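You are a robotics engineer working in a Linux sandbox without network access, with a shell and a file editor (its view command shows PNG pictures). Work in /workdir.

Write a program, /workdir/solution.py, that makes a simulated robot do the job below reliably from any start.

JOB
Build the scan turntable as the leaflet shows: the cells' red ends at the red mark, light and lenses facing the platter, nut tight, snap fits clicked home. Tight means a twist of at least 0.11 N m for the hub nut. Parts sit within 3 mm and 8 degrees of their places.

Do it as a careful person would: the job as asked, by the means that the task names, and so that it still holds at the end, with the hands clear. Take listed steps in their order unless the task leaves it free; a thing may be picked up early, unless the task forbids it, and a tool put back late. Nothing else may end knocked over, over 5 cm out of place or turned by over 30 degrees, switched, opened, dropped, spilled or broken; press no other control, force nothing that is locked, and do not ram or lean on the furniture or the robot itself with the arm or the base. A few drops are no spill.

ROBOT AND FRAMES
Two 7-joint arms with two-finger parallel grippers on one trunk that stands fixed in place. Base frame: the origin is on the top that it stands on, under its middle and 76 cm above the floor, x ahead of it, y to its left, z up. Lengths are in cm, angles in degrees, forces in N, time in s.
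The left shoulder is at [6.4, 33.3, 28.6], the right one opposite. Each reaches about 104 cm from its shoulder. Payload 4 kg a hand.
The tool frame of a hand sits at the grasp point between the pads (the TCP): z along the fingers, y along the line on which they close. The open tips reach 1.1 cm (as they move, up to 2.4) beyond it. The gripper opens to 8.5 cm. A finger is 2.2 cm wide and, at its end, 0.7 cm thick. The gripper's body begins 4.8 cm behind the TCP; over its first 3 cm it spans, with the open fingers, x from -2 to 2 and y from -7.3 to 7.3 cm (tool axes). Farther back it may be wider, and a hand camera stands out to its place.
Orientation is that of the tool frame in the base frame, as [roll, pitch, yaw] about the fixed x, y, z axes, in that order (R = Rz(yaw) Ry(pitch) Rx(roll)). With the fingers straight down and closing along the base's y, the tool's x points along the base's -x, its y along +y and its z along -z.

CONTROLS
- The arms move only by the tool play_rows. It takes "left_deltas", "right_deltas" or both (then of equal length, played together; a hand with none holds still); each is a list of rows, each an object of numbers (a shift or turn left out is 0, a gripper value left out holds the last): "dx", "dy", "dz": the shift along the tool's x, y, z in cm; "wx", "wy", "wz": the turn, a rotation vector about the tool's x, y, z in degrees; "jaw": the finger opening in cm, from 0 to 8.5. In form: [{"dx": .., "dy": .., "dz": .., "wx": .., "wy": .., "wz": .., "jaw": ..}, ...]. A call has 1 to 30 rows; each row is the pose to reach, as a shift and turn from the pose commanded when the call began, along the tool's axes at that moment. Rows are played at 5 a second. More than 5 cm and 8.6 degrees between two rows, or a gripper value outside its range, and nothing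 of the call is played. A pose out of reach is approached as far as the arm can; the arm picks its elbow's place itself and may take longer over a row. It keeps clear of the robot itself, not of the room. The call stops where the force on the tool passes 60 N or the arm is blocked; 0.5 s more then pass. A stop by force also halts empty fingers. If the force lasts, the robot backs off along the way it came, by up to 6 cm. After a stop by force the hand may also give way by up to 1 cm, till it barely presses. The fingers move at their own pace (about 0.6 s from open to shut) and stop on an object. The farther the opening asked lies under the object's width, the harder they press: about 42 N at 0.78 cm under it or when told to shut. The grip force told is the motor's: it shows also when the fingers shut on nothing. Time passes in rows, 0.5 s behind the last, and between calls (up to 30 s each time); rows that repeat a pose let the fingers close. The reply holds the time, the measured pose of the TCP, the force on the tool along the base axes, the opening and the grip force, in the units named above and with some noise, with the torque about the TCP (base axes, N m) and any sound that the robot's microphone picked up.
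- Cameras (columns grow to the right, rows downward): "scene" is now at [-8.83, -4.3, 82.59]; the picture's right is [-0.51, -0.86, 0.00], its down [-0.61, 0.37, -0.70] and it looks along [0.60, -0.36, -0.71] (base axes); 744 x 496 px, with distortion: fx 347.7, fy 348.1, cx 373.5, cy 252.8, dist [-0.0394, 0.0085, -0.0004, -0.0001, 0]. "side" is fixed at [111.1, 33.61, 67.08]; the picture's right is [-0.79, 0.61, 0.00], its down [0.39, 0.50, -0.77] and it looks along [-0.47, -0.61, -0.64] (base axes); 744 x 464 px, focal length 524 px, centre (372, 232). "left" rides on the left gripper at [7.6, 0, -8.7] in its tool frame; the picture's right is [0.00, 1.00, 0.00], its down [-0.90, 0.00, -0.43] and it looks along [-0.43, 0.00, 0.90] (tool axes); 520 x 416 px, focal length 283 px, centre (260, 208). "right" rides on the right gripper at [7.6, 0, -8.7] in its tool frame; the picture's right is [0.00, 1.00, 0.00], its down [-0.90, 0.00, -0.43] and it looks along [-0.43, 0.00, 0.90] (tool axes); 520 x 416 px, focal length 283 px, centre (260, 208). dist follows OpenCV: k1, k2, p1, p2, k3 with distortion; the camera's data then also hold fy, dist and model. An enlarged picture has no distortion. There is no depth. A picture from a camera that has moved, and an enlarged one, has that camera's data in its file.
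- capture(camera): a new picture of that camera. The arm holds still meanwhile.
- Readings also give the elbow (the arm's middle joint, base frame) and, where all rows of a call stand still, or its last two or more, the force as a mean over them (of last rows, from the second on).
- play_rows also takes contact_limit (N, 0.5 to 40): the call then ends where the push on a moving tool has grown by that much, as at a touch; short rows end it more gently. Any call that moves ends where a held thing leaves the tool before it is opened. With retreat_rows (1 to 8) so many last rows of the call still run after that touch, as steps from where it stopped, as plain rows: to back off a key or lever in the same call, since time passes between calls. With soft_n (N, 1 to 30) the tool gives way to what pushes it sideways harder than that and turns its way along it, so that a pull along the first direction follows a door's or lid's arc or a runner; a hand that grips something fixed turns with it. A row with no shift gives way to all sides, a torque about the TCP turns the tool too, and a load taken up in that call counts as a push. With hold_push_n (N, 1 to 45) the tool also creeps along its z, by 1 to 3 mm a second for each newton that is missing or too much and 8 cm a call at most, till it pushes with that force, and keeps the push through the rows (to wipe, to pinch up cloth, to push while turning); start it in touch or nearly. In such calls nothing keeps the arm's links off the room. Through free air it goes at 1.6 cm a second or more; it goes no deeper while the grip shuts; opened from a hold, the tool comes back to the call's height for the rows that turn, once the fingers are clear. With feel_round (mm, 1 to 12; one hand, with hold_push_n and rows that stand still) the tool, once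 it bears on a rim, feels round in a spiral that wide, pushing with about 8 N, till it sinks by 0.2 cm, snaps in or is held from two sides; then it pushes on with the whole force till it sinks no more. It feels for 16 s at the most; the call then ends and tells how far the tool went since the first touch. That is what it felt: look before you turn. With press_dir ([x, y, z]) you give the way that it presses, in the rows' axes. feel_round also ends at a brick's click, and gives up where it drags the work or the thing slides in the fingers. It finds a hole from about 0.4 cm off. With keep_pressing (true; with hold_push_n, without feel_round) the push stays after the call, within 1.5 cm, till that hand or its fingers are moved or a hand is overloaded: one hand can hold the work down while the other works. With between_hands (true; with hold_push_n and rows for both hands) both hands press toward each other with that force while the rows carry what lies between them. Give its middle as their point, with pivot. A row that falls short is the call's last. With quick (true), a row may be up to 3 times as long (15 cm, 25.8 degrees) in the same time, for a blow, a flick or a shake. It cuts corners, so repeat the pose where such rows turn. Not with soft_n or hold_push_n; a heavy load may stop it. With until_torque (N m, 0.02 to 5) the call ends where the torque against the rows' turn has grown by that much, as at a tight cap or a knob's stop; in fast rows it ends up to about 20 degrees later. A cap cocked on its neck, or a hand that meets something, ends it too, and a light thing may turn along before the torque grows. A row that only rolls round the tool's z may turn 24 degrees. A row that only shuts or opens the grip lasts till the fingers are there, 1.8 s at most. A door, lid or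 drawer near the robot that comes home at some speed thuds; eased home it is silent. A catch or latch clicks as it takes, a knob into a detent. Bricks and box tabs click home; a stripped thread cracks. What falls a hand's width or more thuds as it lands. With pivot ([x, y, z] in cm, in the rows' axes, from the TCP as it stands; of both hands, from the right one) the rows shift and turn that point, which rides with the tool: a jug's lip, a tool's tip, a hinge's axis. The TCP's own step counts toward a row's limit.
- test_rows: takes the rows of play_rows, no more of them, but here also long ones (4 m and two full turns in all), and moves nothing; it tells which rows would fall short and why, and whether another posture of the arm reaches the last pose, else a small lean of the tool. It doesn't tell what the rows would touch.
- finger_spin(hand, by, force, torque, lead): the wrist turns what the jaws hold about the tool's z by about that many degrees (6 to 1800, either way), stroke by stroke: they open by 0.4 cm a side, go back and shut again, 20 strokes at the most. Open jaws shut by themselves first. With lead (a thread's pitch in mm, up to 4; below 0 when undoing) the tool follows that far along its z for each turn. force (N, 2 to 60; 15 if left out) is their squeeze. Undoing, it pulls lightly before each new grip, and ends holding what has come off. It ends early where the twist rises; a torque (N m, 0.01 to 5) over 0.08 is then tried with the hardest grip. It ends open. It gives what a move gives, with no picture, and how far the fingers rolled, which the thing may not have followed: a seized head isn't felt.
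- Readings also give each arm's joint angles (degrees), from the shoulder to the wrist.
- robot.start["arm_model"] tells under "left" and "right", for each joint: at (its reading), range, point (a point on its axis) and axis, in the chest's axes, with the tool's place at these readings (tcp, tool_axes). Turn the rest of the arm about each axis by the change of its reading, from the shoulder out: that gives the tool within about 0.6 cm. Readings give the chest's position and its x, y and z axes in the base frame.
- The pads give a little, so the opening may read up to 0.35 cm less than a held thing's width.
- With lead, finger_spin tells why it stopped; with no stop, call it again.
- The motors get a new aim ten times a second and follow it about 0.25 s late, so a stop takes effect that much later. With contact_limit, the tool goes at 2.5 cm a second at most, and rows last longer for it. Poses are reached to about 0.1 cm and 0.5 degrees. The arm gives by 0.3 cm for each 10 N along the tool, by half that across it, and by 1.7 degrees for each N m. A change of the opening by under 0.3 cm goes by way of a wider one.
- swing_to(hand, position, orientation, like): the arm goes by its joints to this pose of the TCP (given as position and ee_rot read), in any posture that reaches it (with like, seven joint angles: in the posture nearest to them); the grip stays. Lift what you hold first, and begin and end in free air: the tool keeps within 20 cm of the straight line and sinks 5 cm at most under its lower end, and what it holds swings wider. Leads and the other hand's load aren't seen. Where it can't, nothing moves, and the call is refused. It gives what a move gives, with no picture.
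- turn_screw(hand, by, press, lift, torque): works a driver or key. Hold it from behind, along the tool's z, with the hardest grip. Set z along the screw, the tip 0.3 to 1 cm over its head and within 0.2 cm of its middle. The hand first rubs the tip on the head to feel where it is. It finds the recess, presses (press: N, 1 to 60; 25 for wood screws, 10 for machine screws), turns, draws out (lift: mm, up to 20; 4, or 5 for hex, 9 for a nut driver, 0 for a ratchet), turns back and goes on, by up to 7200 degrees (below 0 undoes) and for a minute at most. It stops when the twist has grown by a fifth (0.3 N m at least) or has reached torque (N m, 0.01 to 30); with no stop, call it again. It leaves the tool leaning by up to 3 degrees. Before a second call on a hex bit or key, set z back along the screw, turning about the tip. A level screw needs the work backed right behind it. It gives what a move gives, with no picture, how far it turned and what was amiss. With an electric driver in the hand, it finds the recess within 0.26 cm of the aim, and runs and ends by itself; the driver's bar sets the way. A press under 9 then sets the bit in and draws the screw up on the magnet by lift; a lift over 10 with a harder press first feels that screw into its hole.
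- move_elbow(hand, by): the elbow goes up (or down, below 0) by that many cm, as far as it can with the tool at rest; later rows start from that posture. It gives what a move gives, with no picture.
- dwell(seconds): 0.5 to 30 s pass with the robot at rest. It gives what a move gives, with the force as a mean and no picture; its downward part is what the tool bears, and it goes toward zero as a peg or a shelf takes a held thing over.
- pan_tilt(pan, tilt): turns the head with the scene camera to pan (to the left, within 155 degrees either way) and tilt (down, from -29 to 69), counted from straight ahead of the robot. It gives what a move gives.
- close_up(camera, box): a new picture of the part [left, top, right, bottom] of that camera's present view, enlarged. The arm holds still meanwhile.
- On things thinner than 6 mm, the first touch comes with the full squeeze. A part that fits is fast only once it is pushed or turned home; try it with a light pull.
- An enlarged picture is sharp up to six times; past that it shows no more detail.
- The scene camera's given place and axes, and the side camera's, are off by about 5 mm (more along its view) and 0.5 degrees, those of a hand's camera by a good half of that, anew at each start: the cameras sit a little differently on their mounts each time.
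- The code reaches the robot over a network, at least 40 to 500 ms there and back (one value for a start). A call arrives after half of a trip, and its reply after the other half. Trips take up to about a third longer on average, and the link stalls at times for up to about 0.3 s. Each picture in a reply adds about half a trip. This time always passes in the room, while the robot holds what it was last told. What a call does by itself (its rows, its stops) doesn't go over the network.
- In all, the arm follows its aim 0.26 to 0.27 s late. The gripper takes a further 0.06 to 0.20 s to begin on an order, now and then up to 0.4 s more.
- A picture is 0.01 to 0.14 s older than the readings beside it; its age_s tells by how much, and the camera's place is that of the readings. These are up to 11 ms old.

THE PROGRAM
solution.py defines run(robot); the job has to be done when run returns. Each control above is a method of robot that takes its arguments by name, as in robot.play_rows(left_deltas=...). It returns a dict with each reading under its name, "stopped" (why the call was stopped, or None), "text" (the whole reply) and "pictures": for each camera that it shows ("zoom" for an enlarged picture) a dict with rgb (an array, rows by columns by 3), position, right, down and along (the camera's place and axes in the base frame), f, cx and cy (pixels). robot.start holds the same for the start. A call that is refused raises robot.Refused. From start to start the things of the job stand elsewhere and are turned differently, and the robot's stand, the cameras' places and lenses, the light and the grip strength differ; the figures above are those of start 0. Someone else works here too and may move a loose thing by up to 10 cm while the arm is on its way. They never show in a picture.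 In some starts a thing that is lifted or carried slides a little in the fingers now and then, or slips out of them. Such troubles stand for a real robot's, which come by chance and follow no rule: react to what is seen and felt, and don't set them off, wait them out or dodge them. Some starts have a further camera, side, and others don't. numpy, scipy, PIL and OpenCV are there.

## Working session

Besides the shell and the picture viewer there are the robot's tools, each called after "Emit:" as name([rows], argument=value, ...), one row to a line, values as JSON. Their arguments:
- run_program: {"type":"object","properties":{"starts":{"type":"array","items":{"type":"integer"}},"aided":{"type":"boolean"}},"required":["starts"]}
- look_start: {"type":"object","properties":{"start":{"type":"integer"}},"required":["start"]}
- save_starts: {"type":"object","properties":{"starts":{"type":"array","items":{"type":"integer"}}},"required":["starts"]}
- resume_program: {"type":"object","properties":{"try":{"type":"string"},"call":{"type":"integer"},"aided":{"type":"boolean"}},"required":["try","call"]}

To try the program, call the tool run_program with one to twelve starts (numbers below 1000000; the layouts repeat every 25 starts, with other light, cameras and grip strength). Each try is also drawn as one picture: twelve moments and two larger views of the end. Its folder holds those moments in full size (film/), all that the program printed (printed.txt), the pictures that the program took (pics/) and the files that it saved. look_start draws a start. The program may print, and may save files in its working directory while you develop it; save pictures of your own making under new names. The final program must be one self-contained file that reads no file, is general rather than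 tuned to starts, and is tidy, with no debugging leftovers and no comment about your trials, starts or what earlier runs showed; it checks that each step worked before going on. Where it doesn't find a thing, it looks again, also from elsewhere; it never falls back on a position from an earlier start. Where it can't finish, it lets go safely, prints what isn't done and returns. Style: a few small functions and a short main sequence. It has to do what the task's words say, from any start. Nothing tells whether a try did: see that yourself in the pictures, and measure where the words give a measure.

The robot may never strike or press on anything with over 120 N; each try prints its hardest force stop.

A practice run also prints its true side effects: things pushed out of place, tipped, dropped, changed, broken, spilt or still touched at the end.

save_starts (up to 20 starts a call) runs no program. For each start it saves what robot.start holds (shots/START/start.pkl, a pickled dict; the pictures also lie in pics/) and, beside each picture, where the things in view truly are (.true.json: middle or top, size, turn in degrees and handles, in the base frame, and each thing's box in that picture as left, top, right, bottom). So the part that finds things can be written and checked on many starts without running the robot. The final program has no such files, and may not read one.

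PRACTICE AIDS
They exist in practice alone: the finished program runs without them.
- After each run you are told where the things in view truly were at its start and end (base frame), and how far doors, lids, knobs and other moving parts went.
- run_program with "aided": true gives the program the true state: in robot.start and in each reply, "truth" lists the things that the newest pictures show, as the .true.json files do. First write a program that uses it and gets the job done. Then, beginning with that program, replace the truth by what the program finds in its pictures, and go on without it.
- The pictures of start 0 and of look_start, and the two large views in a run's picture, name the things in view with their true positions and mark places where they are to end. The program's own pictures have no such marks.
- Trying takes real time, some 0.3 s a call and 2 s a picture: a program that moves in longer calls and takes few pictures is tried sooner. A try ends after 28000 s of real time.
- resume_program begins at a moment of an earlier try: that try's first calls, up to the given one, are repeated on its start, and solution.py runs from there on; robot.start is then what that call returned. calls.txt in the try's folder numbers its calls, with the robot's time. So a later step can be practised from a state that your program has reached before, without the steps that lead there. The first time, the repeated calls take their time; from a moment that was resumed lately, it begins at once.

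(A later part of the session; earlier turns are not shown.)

```bash
cd /workdir; ls; wc -l src/*.py
```

```text
C2.pkl
__pycache__
arm0.py
basefit.pkl
basefit2.pkl
build.py
collect.py
data
dimfit.py
dv.py
geo.py
harness.py
lib.py
mos.py
o1.txt
phys1.py
phys2.py
phys3.py
pics
prog.py
runs
shots
solution.py
src
start0
t1.py
t10.py
t2.py
t3.py
t4.py
t5.py
t6.py
t7.py
t8.py
t9.py
tab.py
tab2.py
  230 src/a_geometry.py
  176 src/b_kit.py
  316 src/c_vision.py
  186 src/d_bench.py
  162 src/e_arm.py
  168 src/f_plan.py
  336 src/g_job.py
 1574 total
```

```bash
cd /workdir; cat src/a_geometry.py src/b_kit.py
```

```text
"""Builds the scan turntable from its loose parts, in the leaflet's order.

The hand camera finds the base and the parts by matching edge models of them. Each part is
looked at closely, gripped, seen again in the fingers, felt into its seat and checked there.
Lengths are in cm, angles in degrees, forces in N; a pose is a 4 x 4 matrix.
"""
import contextlib
import functools
import itertools
import re
from dataclasses import dataclass

import cv2
import numpy as np
from numpy.lib.stride_tricks import sliding_window_view
from scipy import ndimage
from scipy.spatial.transform import Rotation


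class Setback(Exception):
    """A step did not work out; it may be tried anew."""


class Lost(Setback):
    """A part is nowhere to be seen."""


# ---------------------------------------------------------------- poses

UP = np.array([0.0, 0.0, 1.0])
DOWN = np.diag([-1.0, 1.0, -1.0, 1.0])


def norm(v):
    return np.linalg.norm(v, axis=-1)


def unit(v):
    return np.asarray(v, float) / np.maximum(norm(v), 1e-12)[..., None]


def angle(a, b):
    return np.degrees(np.arccos(np.clip((unit(a) * unit(b)).sum(-1), -1, 1)))


def pose(place=(0, 0, 0), turn=(0, 0, 0)):
    T = np.eye(4)
    T[:3, :3] = cv2.Rodrigues(np.radians(np.array(turn, float)))[0]
    T[:3, 3] = place
    return T


def shift(x=0, y=0, z=0):
    return pose((x, y, z))


def spin(degrees):
    return pose(turn=(0, 0, degrees))


def pitch(degrees):
    return pose(turn=(0, degrees, 0))


def placed(T, place):
    """The pose T, turned as it is, at another place."""
    return pose(np.asarray(place) - T[:3, 3]) @ T


def inv(T):
    return np.linalg.inv(T)


def apply(T, points):
    return np.asarray(points, float) @ T[:3, :3].T + T[:3, 3]


def rotvec(T):
    return Rotation.from_matrix(T[:3, :3]).as_rotvec(degrees=True)


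def swing(a, b):
    """The rotation vector that takes direction a to direction b the shortest way."""
    return unit(np.cross(a, b)) * angle(a, b)


def between(A, B, share):
    step = inv(A) @ B
    return A @ pose(step[:3, 3] * share, rotvec(step) * share)


def straight(A, B, step):
    """Poses along the line from A to B, a row apart."""
    way = inv(A) @ B
    count = int(np.ceil(max(norm(way[:3, 3]) / step, norm(rotvec(way)) / 8, 1e-6)))
    return [between(A, B, (i + 1) / count) for i in range(count)]


# ---------------------------------------------------------------- shapes

class Solid:
    """A convex body between two outlines of equally many corners."""

    def __init__(self, lower, upper, colour, smooth=False):
        self.lower, self.upper = np.array(lower, float), np.array(upper, float)
        self.colour, self.smooth = colour, smooth

    def moved(self, T):
        return Solid(apply(T, self.lower), apply(T, self.upper), self.colour, self.smooth)

    def planes(self):
        """Outward normals and offsets of the sides, the bottom and the top."""
        low, up = self.lower, self.upper
        axis = unit(np.cross(low[1] - low[0], low[2] - low[1]))
        normals = np.vstack([unit(np.cross(np.roll(low, -1, 0) - low, up - low)), -axis, axis])
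        return normals, (normals * np.vstack([low, low[0], up[0]])).sum(1)

    def edges(self):
        """Both ends of each edge, the normals beside it, and whether it shows as outline only."""
        low, up, count = self.lower, self.upper, len(self.lower)
        normals = self.planes()[0]
        side, (bottom, top) = normals[:count], normals[count:, None].repeat(count, 1)
        sharp = np.zeros(count, bool)
        if norm(up[0] - low[0]) < 2 * PAINT:
            return [(up, np.roll(up, -1, 0), top, top, sharp)]
        return [(up, np.roll(up, -1, 0), top, side, sharp),
                (low, np.roll(low, -1, 0), bottom, side, sharp),
                (low, up, np.roll(side, 1, 0), side, sharp | self.smooth)]

    def surface(self, gap):
        """Points spread evenly over the faces."""
        low, up = self.lower, self.upper
        low2, up2 = np.roll(low, -1, 0), np.roll(up, -1, 0)
        a, b, c = (np.vstack(x) for x in zip((low, low2, up), (up2, up, low2),
                                             (0 * low + low.mean(0), low, low2),
                                             (0 * up + up.mean(0), up, up2)))
        area = np.cumsum(norm(np.cross(b - a, c - a)) / 2) / gap ** 2
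        k = np.arange(0.5, max(area[-1], 1))
        face = np.minimum(np.searchsorted(area, k), len(a) - 1)
        u, v = np.sqrt(k * 0.7548777 % 1)[:, None], (k * 0.5698403 % 1)[:, None]
        return a[face] + u * ((b - a)[face] + v * (c - b)[face])


PAINT = 0.01


def span(extent):
    return (-extent / 2, extent / 2) if np.isscalar(extent) else extent


def rectangle(x, y, z):
    (x0, x1), (y0, y1) = span(x), span(y)
    return [(x0, y0, z), (x1, y0, z), (x1, y1, z), (x0, y1, z)]


def box(x, y, z, colour):
    return Solid(rectangle(x, y, z[0]), rectangle(x, y, z[1]), colour)


def cylinder(diameter, z, colour, top=None, at=(0, 0), corners=24):
    a = np.arange(corners) * 2 * np.pi / corners
    low, up = (np.c_[at[0] + d / 2 * np.cos(a), at[1] + d / 2 * np.sin(a), np.full(corners, h)]
               for d, h in zip((diameter, top or diameter), z))
    return Solid(low, up, colour, smooth=True)


def painted(z):
    """The height span of a mark, or a hole's mouth, on a face at height z."""
    return z, z + PAINT


def walls(x, y, z, thick, colour):
    (x0, x1), (y0, y1) = span(x), span(y)
    return [box((x0, x0 + thick), y, z, colour), box((x1 - thick, x1), y, z, colour),
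            box(x, (y0, y0 + thick), z, colour), box(x, (y1 - thick, y1), z, colour)]


def moved(solids, T):
    return [solid.moved(T) for solid in solids]


class Model:
    """A thing made of solids, as points along its edges and on its faces."""

    def __init__(self, solids, gap=0.2):
        self.solids = solids
        edges = [edge for solid in solids for edge in solid.edges()]
        a, b, left, right, smooth = (np.concatenate(x) for x in zip(*edges))
        count = np.maximum(1, np.round(norm(b - a) / gap)).astype(int)
        edge = np.repeat(np.arange(len(a)), count)
        share = np.concatenate([(np.arange(n) + 0.5) / n for n in count])
        self.points, self.along = a[edge] + (b - a)[edge] * share[:, None], unit(b - a)[edge]
        self.length = (norm(b - a) / count)[edge]
        self.left, self.right, self.smooth = left[edge], right[edge], smooth[edge]
        faces = [solid.surface(1.5 * gap) for solid in solids]
        self.surface = np.vstack(faces)
        self.palette, colours = np.unique([solid.colour for solid in solids], return_inverse=True)
        self.colours = np.repeat(colours, [len(face) for face in faces])
        self.corners = np.vstack([ring for solid in solids for ring in (solid.lower, solid.upper)])
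        self.first_corner = np.cumsum([0] + [2 * len(solid.lower) for solid in solids[:-1]])
        self.cloud = np.vstack([self.points, self.surface])
        normals, offsets = zip(*(solid.planes() for solid in solids))
        self.normals, self.offsets = np.vstack(normals), np.concatenate(offsets)
        self.first = np.cumsum([0] + [len(o) for o in offsets[:-1]])
        self.middle = (self.cloud.min(0) + self.cloud.max(0)) / 2
        self.radius = norm(self.cloud - self.middle).max()

    def holds(self, points, margin=0):
        """Which points lie in a solid."""
        outside = np.maximum.reduceat(points @ self.normals.T - self.offsets, self.first, 1)
        return (outside < margin).any(1)

    def hides(self, points, eye):
        """Which points lie in or behind a solid, seen from the eye."""
        start = self.normals @ eye - self.offsets + 0.004
        slope = (points - eye) @ self.normals.T
        cross = -start / np.where(abs(slope) < 1e-9, 1e-9, slope)
        enter = np.maximum.reduceat(np.where(slope < 0, cross, -np.inf), self.first, 1)
        leave = np.minimum.reduceat(np.where(slope >= 0, cross, np.inf), self.first, 1)
        return ((enter < leave) & (enter < 1) & (leave > 0)).any(1)

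    def edges_seen(self, eye, most):
        left, right = (((eye - self.points) * n).sum(1) > 0 for n in (self.left, self.right))
        i = np.flatnonzero(np.where(self.smooth, left ^ right, left | right))
        i = i[::1 + len(i) // (2 * most)]
        return i[~self.hides(self.points[i], eye)]

    def surface_seen(self, eye, most):
        i = np.arange(0, len(self.surface), 1 + len(self.surface) // (2 * most))
        return i[~self.hides(self.surface[i], eye)]
# ---------------------------------------------------------------- the kit

ROUND = 24
LYING, TUMBLED = (pitch(90),), (pitch(90), pitch(-90), pose(turn=(90, 0, 0)),
                                pose(turn=(-90, 0, 0)))


@dataclass
class Hold:
    """Where the pads may take a part: how wide it is there, the point that they must cover,
    how far beyond it they reach at least and at best, and the turn of their closing line."""
    width: float
    point: tuple
    depth: tuple
    turn: float = 0


@dataclass(eq=False)
class Kind:
    """A kind of part. Its frame lies under its middle, with z along its axis."""
    name: str
    model: Model
    colour: str
    folds: int                  # in so many turns about z it is the same
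    holds: tuple = ()
    entry: float = 0            # so far over its seat it meets the build
    snap: float = 0             # the push that clicks it home
    short: float = 0            # it is let go so far over its seat, and pressed from above
    top: tuple = None           # where, from its seat, shut fingers may press on it
    rests: tuple = (np.eye(4),)  # the ways it is likely to lie, the right one first


@dataclass(eq=False)
class Thing:
    kind: Kind
    pose: np.ndarray
    score: float = 0
    fast: bool = False          # it has clicked home, or is tight

    @property
    def middle(self):
        return apply(self.pose, self.kind.model.middle)

    @property
    def cloud(self):
        return apply(self.pose, self.kind.model.cloud)


def fork(gap, width, floor, height):
    return [box(0.6, (-width / 2, -gap / 2), (0, height), 'black'),
            box(0.6, (gap / 2, width / 2), (0, height), 'black'),
            box(0.6, width, (0, floor), 'black')]


def base_solids():
    solids = [box((-18, 12), 13.9, (-1.2, 0), 'pale'),
              cylinder(2, (0, 1.33), 'metal'), cylinder(1, (1.33, 4.6), 'metal'),
              cylinder(0.58, (4.6, 5.9), 'metal', corners=12),
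              *walls((-17.47, -11.04), 13.02, (0, 2.2), 0.3, 'grey'),
              *walls((-9.66, -5.83), 5.13, (0, 0.5), 0.3, 'black'),
              *walls((8.07, 10.97), 2.9, (0, 2.35), 0.42, 'black')]
    for turn, radius in itertools.product((0, 120, 240), (3.83, 5.8)):
        solids += moved(fork(0.7, 1.27, 0.93, 1.8), spin(turn) @ shift(radius))
    for x in (-16.06, -12.45):
        solids += [cylinder(1, (0, 0.38), 'black', at=(x, -3.61), corners=12),
                   cylinder(0.39, (0.38, 1.3), 'metal', at=(x, -3.61), corners=8)]
        for y in (0.8, 4.01):
            solids += moved(fork(1.5, 2.08, 0.25, 1.1), shift(x, y))
    return solids


def capped(diameter, height, top, top_height, colour):
    """A round body with a chamfered cap, as the knob, the wheel and the nut are."""
    return [cylinder(diameter, (0, height), colour),
            cylinder(diameter, (height, top_height), colour, top=top)]


def stud(x, z):
    return [box((x - 0.49, x + 0.49), 0.98, (z, z + 0.65), 'metal'),
            Solid(rectangle((x - 0.49, x + 0.49), 0.98, z + 0.65),
                  rectangle((x - 0.35, x + 0.35), 0.7, z + 0.92), 'metal')]


def arrow(z):
    return [(-2.07, 0, z), (-0.58, -1.08, z), (-0.58, 1.08, z)]


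PILLAR = Kind('arm', Model([cylinder(11, (0, 36), 'pale', corners=12)], 5), 'pale', ROUND)
BASE = Kind('base', Model(base_solids(), 0.4), 'pale', 1)
CARD = Kind(
    'control card',
    Model([box(5, 4, (0, 0.18), 'green'), box(1.55, 1.55, (0.18, 1.47), 'metal'),
           cylinder(0.92, (1.47, 2.19), 'metal'), cylinder(0.6, (2.19, 3.2), 'metal'),
           *(cylinder(0.56, painted(0.18), 'hole', at=(x, 0)) for x in (-1.8, 1.8))]),
    'green', 2, [Hold(1.6, (0, 0, 1), (0, 0.55), turn) for turn in (0, 90)], entry=0.9)
CELL = Kind(
    'cell',
    Model([cylinder(1.38, (-2.45, 1.37), 'green'), cylinder(1.38, (1.37, 2.38), 'red'),
           cylinder(0.5, (2.38, 2.5), 'hole')]),
    'green', ROUND, [Hold(1.38, (0, 0, 0), (0.22, 0.45))], entry=0.9, snap=12, top=(0, 0, 0.69),
    rests=LYING)
COVER = Kind(
    'cover',
    Model([box(5.7, 12.3, (0, 0.62), 'blue'), box(6.35, 12.95, (0.62, 0.87), 'blue'),
           box(1.15, (0.05, 4.35), (0.87, 2.45), 'blue'),
           cylinder(1.26, painted(0.87), 'hole', at=(0, -3.6))], 0.3),
    'blue', 1, [Hold(1.24, (0, 1.6, 1.7), (0, 0.65), 90)], entry=2.0, snap=10, top=(0, 1.2, 2.45))
KNOB = Kind(
    'knob', Model(capped(2.2, 1.65, 1.85, 1.8, 'yellow'), 0.15), 'yellow', ROUND,
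    [Hold(2.2, (0, 0, 0.95), (0, 0.6))], entry=1.0, snap=5, short=0.4, top=(0, 0, 1.8),
    rests=(np.eye(4), *LYING))
MOTOR = Kind(
    'motor',
    Model([box(3.2, 4.4, (0, 1.8), 'grey'), cylinder(1.17, (1.8, 1.9), 'metal'),
           cylinder(0.6, (1.9, 3), 'metal')]),
    'grey', 2, [Hold(4.4, (0, 0, 1.25), (0, 0.5)), Hold(3.2, (0, 0, 1.25), (0, 0.5), 90)],
    entry=0.6, snap=8, top=(0, 0, 3))
WHEEL = Kind(
    'drive wheel', Model(capped(2.4, 1.34, 1.77, 1.71, 'red'), 0.15), 'red', ROUND,
    [Hold(2.4, (0, 0, 0.85), (0, 0.6))], entry=1.1, snap=5, short=0.4, top=(0, 0, 1.71),
    rests=(np.eye(4), *LYING))
BUSH = Kind(
    'bush',
    Model([cylinder(2.6, (0, 1), 'yellow'), cylinder(1.12, painted(1), 'hole')], 0.15),
    'yellow', ROUND, [Hold(2.6, (0, 0, 0.6), (0, 0.4))], entry=4.6)
ROLLER = Kind(
    'roller',
    Model([cylinder(2.17, (-0.6, 0.6), 'pale'), cylinder(0.6, (-1.35, 1.35), 'metal')], 0.15),
    'pale', ROUND, [Hold(2.17, (0, 0, 0), (0.25, 0.5))], entry=0.9, rests=LYING)
PLATTER = Kind(
    'platter',
    Model([cylinder(12.95, (0, 0.62), 'black', corners=48), cylinder(5, (0.62, 1.43), 'black'),
           cylinder(3.9, (1.43, 2.22), 'black'), cylinder(1.13, painted(2.22), 'hole')], 0.3),
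    'black', ROUND, [Hold(5, (0, 0, 1.05), (0, 0.3)), Hold(3.9, (0, 0, 1.85), (0, 0.3))],
    entry=3.6)
NUT = Kind(
    'nut', Model(capped(2.35, 1.77, 2.06, 1.93, 'grey'), 0.15), 'grey', ROUND,
    [Hold(2.39, (0, 0, 1), (0, 0.55))], entry=0.7, rests=(np.eye(4), *LYING))
STAGE = Kind(
    'stage', Model([cylinder(5, (0, 3.35), 'grey', corners=36)]), 'grey', ROUND,
    [Hold(5, (0, 0, 2.4), (0, 1.1))], entry=2.8, snap=8, top=(0, 0, 3.35))
MAST = Kind(
    'mast',
    Model([box(1.98, 1.98, (0, 12.5), 'metal'), box((-3.55, -0.99), 1.41, (7.58, 8.23), 'metal'),
           *stud(0, 12.5), *stud(-2.4, 8.23)], 0.25),
    'metal', 1, [Hold(1.98, (0, 0, z), (0, 1), turn)
                 for z, turn in ((11, 0), (11, 90), (8.5, 0), (6, 0), (5.5, 90))],
    entry=2.4, snap=10, top=(0, 0, 13.42), rests=(np.eye(4), *TUMBLED))
LIGHT = Kind(
    'light',
    Model([box(1.78, 4.8, (0, 2), 'black'), box((-0.85, -0.3), 4.25, painted(2), 'pale'),
           box((-0.98, -0.89), 4.25, (0.22, 1.78), 'grey')], 0.15),
    'black', 1, [Hold(4.8, (0, 0, 1.2), (0, 0.8)), Hold(1.87, (-0.05, 0, 1.2), (0, 0.8), 90)],
    entry=1.0, snap=8, top=(0, 0, 2))
HEAD = Kind(
    'camera head',
    Model([box(2.4, 5.38, (0, 1.02), 'blue'), Solid(arrow(3.48), arrow(3.48 + PAINT), 'pale'),
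           Solid(rectangle(2.4, 5.38, 1.02), rectangle((-2.61, 1.18), 5.38, 3.48), 'blue')]),
    'blue', 1, [Hold(5.38, (-0.2, 0, 2.4), (0, 1.2)), Hold(3.8, (-0.71, 0, 3), (0, 0.7), 90)],
    entry=1.0, snap=8, top=(0, 0, 3.48))

# The leaflet's steps: each part, and its seat in the frame of the base.
STEPS = [(CARD, shift(-14.25, -3.61, 0.4)),
         *((CELL, shift(-14.22, y, 0.97) @ pitch(90)) for y in (0.8, 4.01)),
         (COVER, shift(-14.24, 0, 1.6)),
         (KNOB, shift(-14.25, -3.61, 2.6)),
         (MOTOR, shift(-7.75)),
         (WHEEL, shift(-7.75, 0, 1.9)),
         (BUSH, shift(z=1.33)),
         *((ROLLER, spin(turn) @ shift(4.81, 0, 1.2) @ pitch(90)) for turn in (0, 120, 240)),
         (PLATTER, shift(z=2.33)),
         (NUT, shift(z=5.2)),
         (STAGE, shift(z=3.78)),
         (MAST, shift(9.52)),
         (LIGHT, shift(7.12, 0, 8.23)),
         (HEAD, shift(9.52, 0, 12.5))]
```

```bash
cd /workdir; cat src/c_vision.py src/d_bench.py
```

```text
# ---------------------------------------------------------------- seeing

MOUNT = pose((7.6, 0, -8.7), (0, -25.5, 0)) @ spin(90)
BINS = 8

# For each colour: its hue (log red/green, log blue/green), the spread of both, and the span of
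# its brightness beside that of the picture's light places.
COLOURS = {'red': ((0.95, -0.27), (0.25, 0.25), (0, 9)),
           'green': ((-0.62, -0.38), (0.22, 0.22), (0, 9)),
           'blue': ((-0.22, 0.26), (0.14, 0.14), (0, 9)),
           'yellow': ((0.18, -1.0), (0.12, 0.45), (0, 9)),
           'wood': ((0.35, -0.68), (0.12, 0.24), (0, 9)),
           'mat': ((-0.03, -0.02), (0.13, 0.16), (0, 9)),
           'pale': ((0.02, -0.03), (0.1, 0.15), (0.6, 9)),
           'grey': ((0.02, 0), (0.1, 0.15), (0.2, 9)),
           'black': ((0.02, 0), (0.15, 0.2), (0, 0.62)),
           'metal': ((0.12, -0.2), (0.2, 0.4), (0, 9)),
           'hole': ((0, 0), (9, 9), (0, 9))}


def tip(opening):
    """How far the finger tips reach beyond the tool's centre."""
    return np.interp(opening, (0, 1.5, 2.5, 4, 6, 8.5), (2.39, 2.43, 2.4, 2.23, 1.88, 1.08))


@functools.lru_cache(None)
def fingers(opening):
    """The fingers as they stand in the camera's way, in the tool's frame."""
    end, solids = tip(opening) + 0.15, []
    for wide, thick, back in ((2.5, 0.9, 0), (2.6, 1.6, 1.8), (4.2, 3.2, 3.6)):
        finger = box(wide, (opening / 2 - 0.12, opening / 2 + thick), (-8, end - back), 'black')
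        solids += [finger, finger.moved(spin(180))]
    return Kind('fingers', Model(solids + [box(4.4, 14, (-8, -2.2), 'black')], 3), 'black', 2)


def hue(rgb):
    light = np.log(np.asarray(rgb, np.float32) + 6)
    return light[..., ::2] - light[..., 1:2]


class Camera:
    """A hand camera: its place on the tool, and how it shows a neutral grey."""

    def __init__(self):
        self.mount, self.cast = MOUNT, np.zeros(2, np.float32)


class View:
    """A picture, with the pose of the tool that took it."""

    def __init__(self, picture, camera, tool, opening):
        self.rgb, self.focal = picture['rgb'], picture['f']
        self.centre = np.array([picture['cx'], picture['cy']]) - 0.5
        self.size = np.array(self.rgb.shape[1::-1])
        self.camera, self.tool = camera, tool
        self.fingers = Thing(fingers(round(opening, 1)), tool)
        self.level = float(np.percentile(self.rgb[::8, ::8].mean(2), 85))

    @property
    def pose(self):
        return self.tool @ self.camera.mount

    @property
    def eye(self):
        return self.pose[:3, 3]

    def project(self, points):
        q = apply(inv(self.pose), points)
        return q[..., :2] / np.maximum(q[..., 2:], 0.1) * self.focal + self.centre

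    def inside(self, pixels):
        return ((pixels > 2) & (pixels < self.size - 3)).all(-1)

    def scale(self, point):
        """Pixels to the cm at that point."""
        return self.focal / max(apply(inv(self.pose), point)[2], 1)

    def ground(self, pixels, height):
        """Where the rays through these pixels come down to that height."""
        rays = np.insert((pixels - self.centre) / self.focal, 2, 1, -1) @ self.pose[:3, :3].T
        return self.eye + rays * (height - self.eye[2]) / np.minimum(rays[..., 2:], -0.05)

    def shows(self, points, others=()):
        """Which points lie in the picture, behind neither the fingers nor other things."""
        shown = self.inside(self.project(points))
        for thing in (self.fingers, *others):
            model, rays = thing.kind.model, unit(points - self.eye)
            near = shown & (norm(np.cross(thing.middle - self.eye, rays)) < model.radius)
            if near.any():
                back = inv(thing.pose)
                shown[near] = ~model.hides(apply(back, points[near]), apply(back, self.eye))
        return shown

    def covered(self, things, margin):
        """The mask of the pixels that these things or the fingers cover."""
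        mask = np.zeros(self.rgb.shape[:2], np.uint8)
        for thing in (self.fingers, *things):
            model, rim = thing.kind.model, 1 + int(2 * margin * min(self.scale(thing.middle), 50))
            corners = apply(thing.pose, model.corners)
            ahead, pixels = (corners - self.eye) @ self.pose[:3, 2] > 0.1, self.project(corners)
            if self.inside(pixels).any() or ahead.all() and self.inside(pixels.mean(0)):
                for i in np.split(np.arange(len(corners)), model.first_corner[1:]):
                    outline = cv2.convexHull(np.int32(pixels[i].clip(-9000, 9000)))
                    cv2.fillConvexPoly(mask, outline, 1)
                    cv2.polylines(mask, [outline], True, 1, rim)
        return mask

    def likeness(self, rgb, colour):
        """From 0 to 1, how well these pixel values fit that colour."""
        middle, spread, (low, high) = np.float32(COLOURS[colour])
        off = (hue(rgb) - self.camera.cast - middle) / spread
        light = np.asarray(rgb, np.float32).mean(-1) / self.level
        return (np.exp(-(off ** 2).sum(-1) / 4)
                * np.clip(1 + 5 * np.minimum(light - low, high - light), 0, 1))


def sample(image, pixels):
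    flat = pixels.reshape(-1, pixels.shape[-2], 2).astype(np.float32)
    found = cv2.remap(image, flat, None, cv2.INTER_LINEAR, borderMode=cv2.BORDER_REPLICATE)
    return found.reshape(pixels.shape[:-1] + image.shape[2:])


def contours(rgb):
    """For each pixel, how surely an edge runs there, and twice the angle across it."""
    light = np.log(np.asarray(rgb, np.float32) + 25)
    x, y = (cv2.Sobel(light, -1, *order, scale=0.125) for order in ((1, 0), (0, 1)))
    cos, sin = (x * x - y * y).mean(2), (2 * x * y).mean(2)
    strength = np.hypot(cos, sin)
    return strength / (strength + 0.03 ** 2), np.arctan2(sin, cos)


class Patch:
    """A square of a view round a point, at a set scale, as maps to match a model against."""

    def __init__(self, view, model, point, half, scale, others):
        self.view, self.model, self.zoom = view, model, scale / view.scale(point)
        self.corner = view.project(point) - half * scale / self.zoom
        steps = np.arange(int(2 * half * scale)) / self.zoom
        pixels = np.dstack(np.meshgrid(steps, steps)) + self.corner
        rgb = sample(cv2.GaussianBlur(view.rgb, (0, 0), max(0.6, 0.6 / self.zoom)), pixels)
        blind = ~view.inside(pixels) | (sample(view.covered(others, 0), pixels) > 0)
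        sure, across = contours(rgb)
        facing = [sure * np.maximum(np.cos(across - 2 * np.pi * k / BINS), 0) ** 2
                  for k in range(BINS)]
        edges = [cv2.GaussianBlur(cv2.dilate(f, np.ones((3, 3))), (0, 0), 0.8) for f in facing]
        self.edges = np.where(blind, 0.25, edges - 0.3 * cv2.blur(sure, (7, 7)))
        self.colours = np.where(blind, 0.6, [view.likeness(rgb, name) for name in model.palette])

    def place(self, points):
        return (self.view.project(points) - self.corner) * self.zoom

    def scores(self, T, reach):
        """How well the model fits, from the pose T shifted by up to so many pixels each way."""
        model, eye = self.model, apply(inv(T), self.view.eye)
        edge, face = model.edges_seen(eye, 80), model.surface_seen(eye, 30)
        at = self.place(apply(T, model.points[edge]))
        along = self.place(apply(T, model.points[edge] + 0.05 * model.along[edge])) - at
        bins = np.round(np.arctan2(along[:, 0], -along[:, 1]) / np.pi * BINS).astype(int) % BINS
        colour = slid(self.colours, model.colours[face], self.place(apply(T, model.surface[face])),
                      np.ones(len(face)), reach)
        return (0.2 + 0.8 * colour) * slid(self.edges, bins, at, model.length[edge] * norm(along),
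                                           reach)


def slid(maps, layers, places, weights, reach):
    """The weighted mean of the maps at these places, for each shift of them all within reach."""
    windows = sliding_window_view(maps, (2 * reach + 1,) * 2, axis=(1, 2))
    u, v = np.clip(np.round(places).astype(int) - reach, 0, windows.shape[1] - 1).T
    return np.tensordot(np.float32(weights / max(weights.sum(), 1e-9)), windows[layers, v, u], 1)


@functools.lru_cache(None)
def turns_of(kind, ways=1, lean=0):
    """Orientations that cover a kind's first ways of lying, leaning by up to so many degrees."""
    step, rests = 18 if lean else 12, kind.rests[:ways]
    leans = [np.eye(4)] + [spin(a) @ pitch(tilt) @ spin(-a) for tilt in range(18, lean + 1, 18)
                           for a in np.arange(0, 360, 20 / np.sin(np.radians(min(tilt, 170))))]
    turns = np.array([tilt @ spin(a) @ rest for tilt in leans for rest in rests
                      for a in range(0, 360, step)])
    marks = np.c_[turns[:, :3, 2], turns[:, :3, 0] * (kind.folds < ROUND)]
    twin, keep = marks * [1, 1, 1, *[1 - 2 * (kind.folds == 2)] * 3], np.ones(len(turns), bool)
    for i in range(len(turns)):
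        if keep[i]:
            alike = np.minimum(norm(marks[i + 1:] - marks[i]), norm(twin[i + 1:] - marks[i]))
            keep[i + 1:] &= alike > np.radians(0.8 * step)
    return turns[keep]


def search(views, kind, turns, point, reach, heights, others=(), count=3):
    """The best few poses within reach of a point, with the lowest corner at one of the heights."""
    model = kind.model
    scale, level = min(28 / model.radius, 12), np.mean(heights)
    half = 1.3 * (model.radius + 1.4 * reach + np.ptp(heights) / 2) + 3 / scale
    steps = np.arange(-int(reach * scale), int(reach * scale) + 1) / scale
    shifts = np.stack(np.meshgrid(steps, steps, heights - level), -1).reshape(-1, 3)
    patches = [Patch(view, model, point, half, scale, others) for view in views]
    moves = [np.round(p.place(point + shifts) - p.place(point)).astype(int) for p in patches]
    reaches = [min(abs(move).max(), int(half * scale) - 2) for move in moves]
    cells = [np.clip(move + far, 0, 2 * far) @ [1, 2 * far + 1] for move, far in zip(moves, reaches)]
    found = []
    for turn in turns:
        low = (apply(turn, model.points)[:, 2]).min() - apply(turn, model.middle)[2]
        T = placed(turn, [*point[:2], level - low]) @ shift(*-model.middle)
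        total = sum(patch.scores(T, far).ravel()[cell]
                    for patch, far, cell in zip(patches, reaches, cells)) / len(views)
        found.append(Thing(kind, pose(shifts[total.argmax()]) @ T, total.max()))
    distinct = []
    for thing in sorted(found, key=lambda thing: -thing.score):
        if len(distinct) < count and all(misfit(thing, other.pose)[1] > 25 for other in distinct):
            distinct.append(thing)
    return distinct


def misfit(thing, T):
    """How far, in cm and degrees, a thing is from the pose T, its symmetry allowed for."""
    kind, step = thing.kind, inv(T) @ thing.pose
    if kind.folds == ROUND:
        turn = angle(step[:3, 2], UP)
        turn = min(turn, 180 - turn) if kind is ROLLER else turn
    else:
        turn = min(norm(rotvec(step @ spin(180 * k))) for k in range(kind.folds))
    return norm(thing.middle - apply(T, kind.model.middle)), turn


def match(view, thing, reach, others):
    """For the edge points in view: where they are, the direction across the edge, how far
    that way the picture shows an edge, how clearly, and the length that each stands for."""
    model, T = thing.kind.model, thing.pose
    i = model.edges_seen(apply(inv(T), view.eye), 600)
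    i = i[view.shows(apply(T, model.points[i]), others)]
    points = apply(T, model.points[i])
    if not len(i):
        return points, points, *np.zeros((3, 0))
    at, scale = view.project(points), view.scale(points.mean(0))
    along = view.project(apply(T, model.points[i] + 0.02 * model.along[i])) - at
    length, along = model.length[i] * np.minimum(norm(along) / (0.02 * scale), 1), unit(along)
    across = np.c_[-along[:, 1], along[:, 0]]
    grain = max(1, view.focal / 700)
    wide = max(1.5 * grain, reach * scale)
    steps = np.arange(-int(3 * wide / grain) - 3, int(3 * wide / grain) + 4) * grain / 2
    smooth = cv2.GaussianBlur(view.rgb.astype(np.float32), (0, 0), 0.8 * grain)
    profile = np.log(25 + sum(sample(smooth, (at + k * grain * along)[:, None]
                                     + steps[:, None] * across[:, None]) for k in (-2, 0, 2)) / 3)
    slope = norm(np.gradient(profile, axis=1)) * 2 / np.sqrt(3)
    inner = slope[:, 1:-1]
    peaks = (inner >= slope[:, :-2]) & (inner > slope[:, 2:])
    j = np.argmax(peaks * np.sqrt(inner) * np.exp(-(steps[1:-1] / wide) ** 2 / 2), 1) + 1
    a, b, c = (slope[np.arange(len(j)), j + k] for k in (-1, 0, 1))
    off = steps[j] + np.clip((a - c) / np.minimum(a - 2 * b + c, -1e-9), -1, 1) * grain / 4
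    normals = np.c_[across, -(across * (at - view.centre)).sum(1) / view.focal]
    depth = apply(inv(view.pose), points)[:, 2]
    return (points, normals @ view.pose[:3, :3].T, off * depth / view.focal,
            b * b / (b * b + 0.02 ** 2), length)


FREE = (1, 1, 1, 20, 20, 20)
FLAT = (1, 1, 1, 0.01, 0.01, 5)


def fit(views, thing, reaches, others=(), leeway=FREE, axes=np.eye(4), camera=None):
    """The thing, moved until its edges lie on those of the pictures. The leeway is how far it
    may plausibly shift and turn along the given axes. A given camera's mount is fitted too."""
    frame, moved_by = placed(axes, thing.middle), np.zeros(12)
    leeway = np.r_[leeway, [0.3] * 3 + [0.5] * 3 if camera else [1e-4] * 6]
    first, mount = inv(frame) @ thing.pose, camera and camera.mount
    thing = Thing(thing.kind, thing.pose)
    for reach in reaches:
        normal, right = np.diag(leeway ** -2.0), -moved_by / leeway ** 2
        for view in views:
            points, across, off, clear, length = match(view, thing, reach, others)
            rows = [np.c_[across @ F[:3, :3], np.radians(np.cross(points - F[:3, 3], across))
                          @ F[:3, :3]] for F in (frame, view.pose)]
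            rows = np.c_[rows[0], -rows[1]]
            weights = clear * length / (1 + (2 * off / reach) ** 2) / 0.03 ** 2
            normal, right = normal + rows.T * weights @ rows, right + rows.T * weights @ off
        moved_by += np.linalg.solve(normal, right)
        thing.pose = frame @ pose(moved_by[:3], moved_by[3:6]) @ first
        if camera:
            camera.mount = mount @ pose(moved_by[6:9], moved_by[9:])
    thing.score = np.mean([agreement(view, thing, others) for view in views])
    return thing


def agreement(view, thing, others=()):
    """From 0 to 1, how well a picture bears out the thing's edges and colours."""
    model, near = thing.kind.model, max(0.06, 1.2 / view.scale(thing.middle))
    _, _, off, clear, length = match(view, thing, near, others)
    face = model.surface_seen(apply(inv(thing.pose), view.eye), 100)
    face = face[view.shows(apply(thing.pose, model.surface[face]), others)]
    if length.sum() < 1 or not len(face):
        return 0
    rgb = sample(view.rgb, view.project(apply(thing.pose, model.surface[face])))
    colour = np.choose(model.colours[face], [view.likeness(rgb, c) for c in model.palette]).mean()
    return np.average(clear * np.exp(-(off / near) ** 2 / 2), weights=length) * (0.2 + 0.8 * colour)


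def colour_cast(views, base):
    """The hue in which the views show the plate of the base, which is a neutral grey."""
    plate = apply(base.pose, [(x, y, 0) for x in range(-9, 11) for y in (-6, 6)])
    return np.median(np.vstack([hue(sample(view.rgb, view.project(plate)))[view.shows(plate)]
                                for view in views]), axis=0)


def spots(view, kind, height, others, most):
    """The points at that height under which the picture has outlines and the kind's colour."""
    size = np.sort(np.ptp(kind.model.cloud, axis=0))[1] * view.scale(view.ground(view.size / 2, 0))
    rgb = cv2.GaussianBlur(view.rgb, (0, 0), 1)[::2, ::2]
    free = 1 - view.covered(others, 0.3)[::2, ::2]
    sure, across = contours(rgb)
    layers = sure, sure * np.cos(across), sure * np.sin(across), view.likeness(rgb, kind.colour)
    total, cos, sin, colour = (ndimage.gaussian_filter(ndimage.uniform_filter(
        layer * free, int(0.6 * size)), size / 12) for layer in layers)
    hope = np.sqrt(np.maximum(total - np.hypot(cos, sin), 0)) * colour * free
    v, u = np.nonzero((hope == ndimage.maximum_filter(hope, int(size / 3) + 3)) & (hope > 0.025))
    best = np.argsort(-hope[v, u])[:most]
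    return view.ground(2.0 * np.c_[u[best], v[best]], height)
# ---------------------------------------------------------------- the bench

GRID = 0.125
BENCH_CORNER, BENCH_CELLS = np.array([-72.0, -40.0]), (720, 1152)


def grown(grid, cm):
    size = 2 * int(round(cm / GRID)) + 1
    shape = cv2.MORPH_ELLIPSE if cm < 1.5 else cv2.MORPH_RECT
    return cv2.dilate(grid, cv2.getStructuringElement(shape, (size, size)))


def opened(mask, cm):
    return grown(1 - grown(np.uint8(~mask), cm / 2), cm / 2) > 0


def depth_in(mask):
    """For each cell of the mask, the distance to its border."""
    return cv2.distanceTransform(np.uint8(mask), cv2.DIST_L2, 3) * GRID


def squared(mask):
    """The upright rectangle that most of the mask's border runs along."""
    lines = [mask.any(1), mask.any(0)]
    rows, columns = (slice(int(np.median(m.argmax(0))), len(m) - int(np.median(m[::-1].argmax(0))))
                     for m in (mask[:, lines[1]], mask[lines[0]].T))
    result = np.zeros_like(mask)
    result[rows, columns] = True
    return result


class Bench:
    """Maps of the bench round the base: where the mat lies, and where unknown things stand."""

    def __init__(self, base, views, pillars):
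        self.frame, self.pillars = placed(base.pose, base.pose[:3, 3] * [1, 1, 0]), pillars
        self.mat_top = base.cloud[:, 2].min()
        seen, wood = np.zeros((2, *BENCH_CELLS), np.uint8)
        for view in views:
            window, shown, rgb = self.plan_view(view, [])
            seen[window] |= shown
            wood[window] |= shown & (view.likeness(rgb, 'wood') > 0.6)
        self.table = np.zeros(BENCH_CELLS, np.uint8)
        cv2.fillConvexPoly(self.table, cv2.convexHull(cv2.findNonZero(
            np.uint8(opened(wood > 0, 0.7)))), 1)
        patches = ndimage.label(opened((self.table & seen) > wood, 9))[0]
        self.mat = squared(patches == patches[self.cells(base.middle)])
        self.clutter, self.seen = np.zeros((2, *BENCH_CELLS), bool)
        self.note(views, [base])

    def cells(self, points):
        """The rows and columns of the maps that lie under these points."""
        at = np.round((apply(inv(self.frame), points)[..., :2] - BENCH_CORNER) / GRID).astype(int)
        return at[..., 1].clip(0, BENCH_CELLS[0] - 1), at[..., 0].clip(0, BENCH_CELLS[1] - 1)

    def places(self, rows, columns):
        x, y = BENCH_CORNER
        return apply(self.frame, np.stack([x + GRID * columns, y + GRID * rows,
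                                           self.mat_top + 0 * rows], -1))

    def floor(self, point):
        return self.mat_top * self.mat[self.cells(point)]

    def plan_view(self, view, things):
        """The window of the maps that a view takes in, which cells it shows, and their colours."""
        corners = view.ground(view.size * [[0, 0], [0, 1], [1, 0], [1, 1]], self.mat_top)
        window = tuple(slice(i.min(), i.max() + 1) for i in self.cells(corners))
        pixels = view.project(self.places(*np.mgrid[window]))
        shown = view.inside(pixels) & (sample(view.covered(things, 0.3), pixels) == 0)
        blur = max(0.8, 0.06 * view.scale(corners.mean(0)))
        return window, shown, sample(cv2.GaussianBlur(view.rgb, (0, 0), blur), pixels)

    def note(self, views, things):
        """Maps anew what these views show: clutter stands where none of them shows bare ground."""
        seen, bare = np.zeros((2, *BENCH_CELLS), bool)
        on_mat, on_table = depth_in(~self.mat) < 0.8, depth_in(self.mat) < 0.8
        for view in views:
            window, shown, rgb = self.plan_view(view, things)
            seen[window] |= shown
            bare[window] |= shown & (on_mat[window] & (view.likeness(rgb, 'mat') > 0.5)
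                                     | on_table[window] & (view.likeness(rgb, 'wood') > 0.5))
        odd = seen & ~bare & (self.table > 0)
        odd = np.where(on_table, opened(odd, 1.2), opened(odd, 0.25))
        self.clutter[seen], self.seen = odd[seen], self.seen | seen
        for thing in things:
            self.clutter[self.stamp(np.zeros(BENCH_CELLS, np.float32), thing) > 0] = False

    def stamp(self, heights, thing):
        """Raises a height map by the solids of a thing."""
        for solid in thing.kind.model.solids:
            corners = apply(thing.pose, np.vstack([solid.lower, solid.upper]))
            rows, columns = self.cells(corners)
            window = heights[rows.min():rows.max() + 1, columns.min():columns.max() + 1]
            outline = cv2.convexHull(np.int32(np.c_[columns - columns.min(), rows - rows.min()]))
            np.maximum(window, cv2.fillConvexPoly(np.zeros_like(window), outline,
                                                  corners[:, 2].max()), out=window)
        return heights

    def bulky(self):
        """The mask of the clutter that is too long to be a part."""
        labels = ndimage.label(self.clutter)[0]
        sizes = [max(s.stop - s.start for s in box) for box in ndimage.find_objects(labels)]
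        return np.array([0, *sizes])[labels] * GRID > 20

    def clutter_heights(self):
        """Unknown things are taken to be about as high as they are wide."""
        high = grown(np.minimum(1 + 2 * depth_in(self.clutter), 28), 4)
        return np.float32(self.mat_top * self.mat + high * self.clutter)

    def terrain(self, things, least=0):
        heights = np.maximum(self.clutter_heights(), least)
        for thing in (*things, *self.pillars):
            self.stamp(heights, thing)
        return Terrain(self, heights)


class Terrain:
    """The height of everything on the bench, with a narrow and a wide margin round it."""

    def __init__(self, bench, heights):
        self.bench, self.narrow, self.wide = bench, grown(heights, 0.125), grown(heights, 1.25)

    def above(self, points, wide=True):
        """By how much the lowest of these points clears what is under it."""
        heights = self.wide if wide else self.narrow
        return (points[..., 2] - heights[self.bench.cells(points)]).min(-1)

    def height(self, point):
        return self.wide[self.bench.cells(point)]

    def free_places(self, room):
        """Places on the mat with so much bare room round them."""
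        free = depth_in(self.bench.mat & (self.narrow < self.bench.mat_top + 0.1)) > room
        return self.bench.places(*(16 * i for i in np.nonzero(free[::16, ::16])))


def upset(kind, T):
    """By how many degrees a part in the pose T is tipped from the way it sits in the build."""
    return abs(angle(T[:3, 2], UP) - angle(kind.rests[0][:3, 2], UP))


def shares(views, thing, others):
    """How much of the thing each view shows."""
    return np.array([view.shows(thing.cloud[::9], others).mean() for view in views])


def sightings(views, bench, kind, known, thorough):
    """Poses in which a part of this kind may be at rest on the bench, the likeliest first."""
    lean = 36 if kind.model.radius < 2 else 18 if len(kind.rests) == 1 else 0
    turns = turns_of(kind, len(kind.rests), lean) if thorough else turns_of(kind)
    on_table, bulky, found, things = grown(bench.table, 0.5), bench.bulky(), [], []
    for view in views:
        for point in spots(view, kind, bench.mat_top + kind.model.middle[2], known, 6):
            if on_table[bench.cells(point)]:
                found += search([view], kind, turns, point, 1.2 + 0.5 * kind.model.radius,
                                [bench.floor(point)], known, count=2)
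    for thing in sorted(found, key=lambda thing: -thing.score)[:12]:
        shown = shares(views, thing, known)
        if shown.sum() > 0.7:
            thing = fit(list(itertools.compress(views, shown > 0.5 * shown.max())), thing,
                        (0.4, 0.3, 0.2, 0.15, 0.1), known, (1, 1, 0.3, 4, 4, 10))
            cell = bench.cells(thing.middle)
            thing.score *= (on_table[cell] * (1 - 0.4 * bulky[cell])
                            * (1 - 0.15 * (upset(kind, thing.pose) > 60)))
            things.append(thing)
    return sorted(things, key=lambda thing: -thing.score)


def identify(views, bench, wanted, known):
    """Finds the wanted kinds of part on the bench, the large and plain ones first."""
    things, wanted, doubtful = [], list(wanted), []

    def adopt(candidates, least):
        for thing in sorted(candidates, key=lambda thing: -thing.score):
            free, shown = shares(views, thing, things), shares(views, thing, [])
            if thing.kind in wanted and thing.score > least and (free >= 0.6 * shown - 0.1).all():
                wanted.remove(thing.kind)
                things.append(thing)

    for thorough in (False, True):
        for kind in sorted(dict.fromkeys(wanted), key=lambda kind: -kind.model.radius):
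            candidates = sightings(views, bench, kind, known + things, thorough)
            adopt(candidates, 0.6)
            doubtful += candidates
    adopt(doubtful, 0.3)
    return things
```

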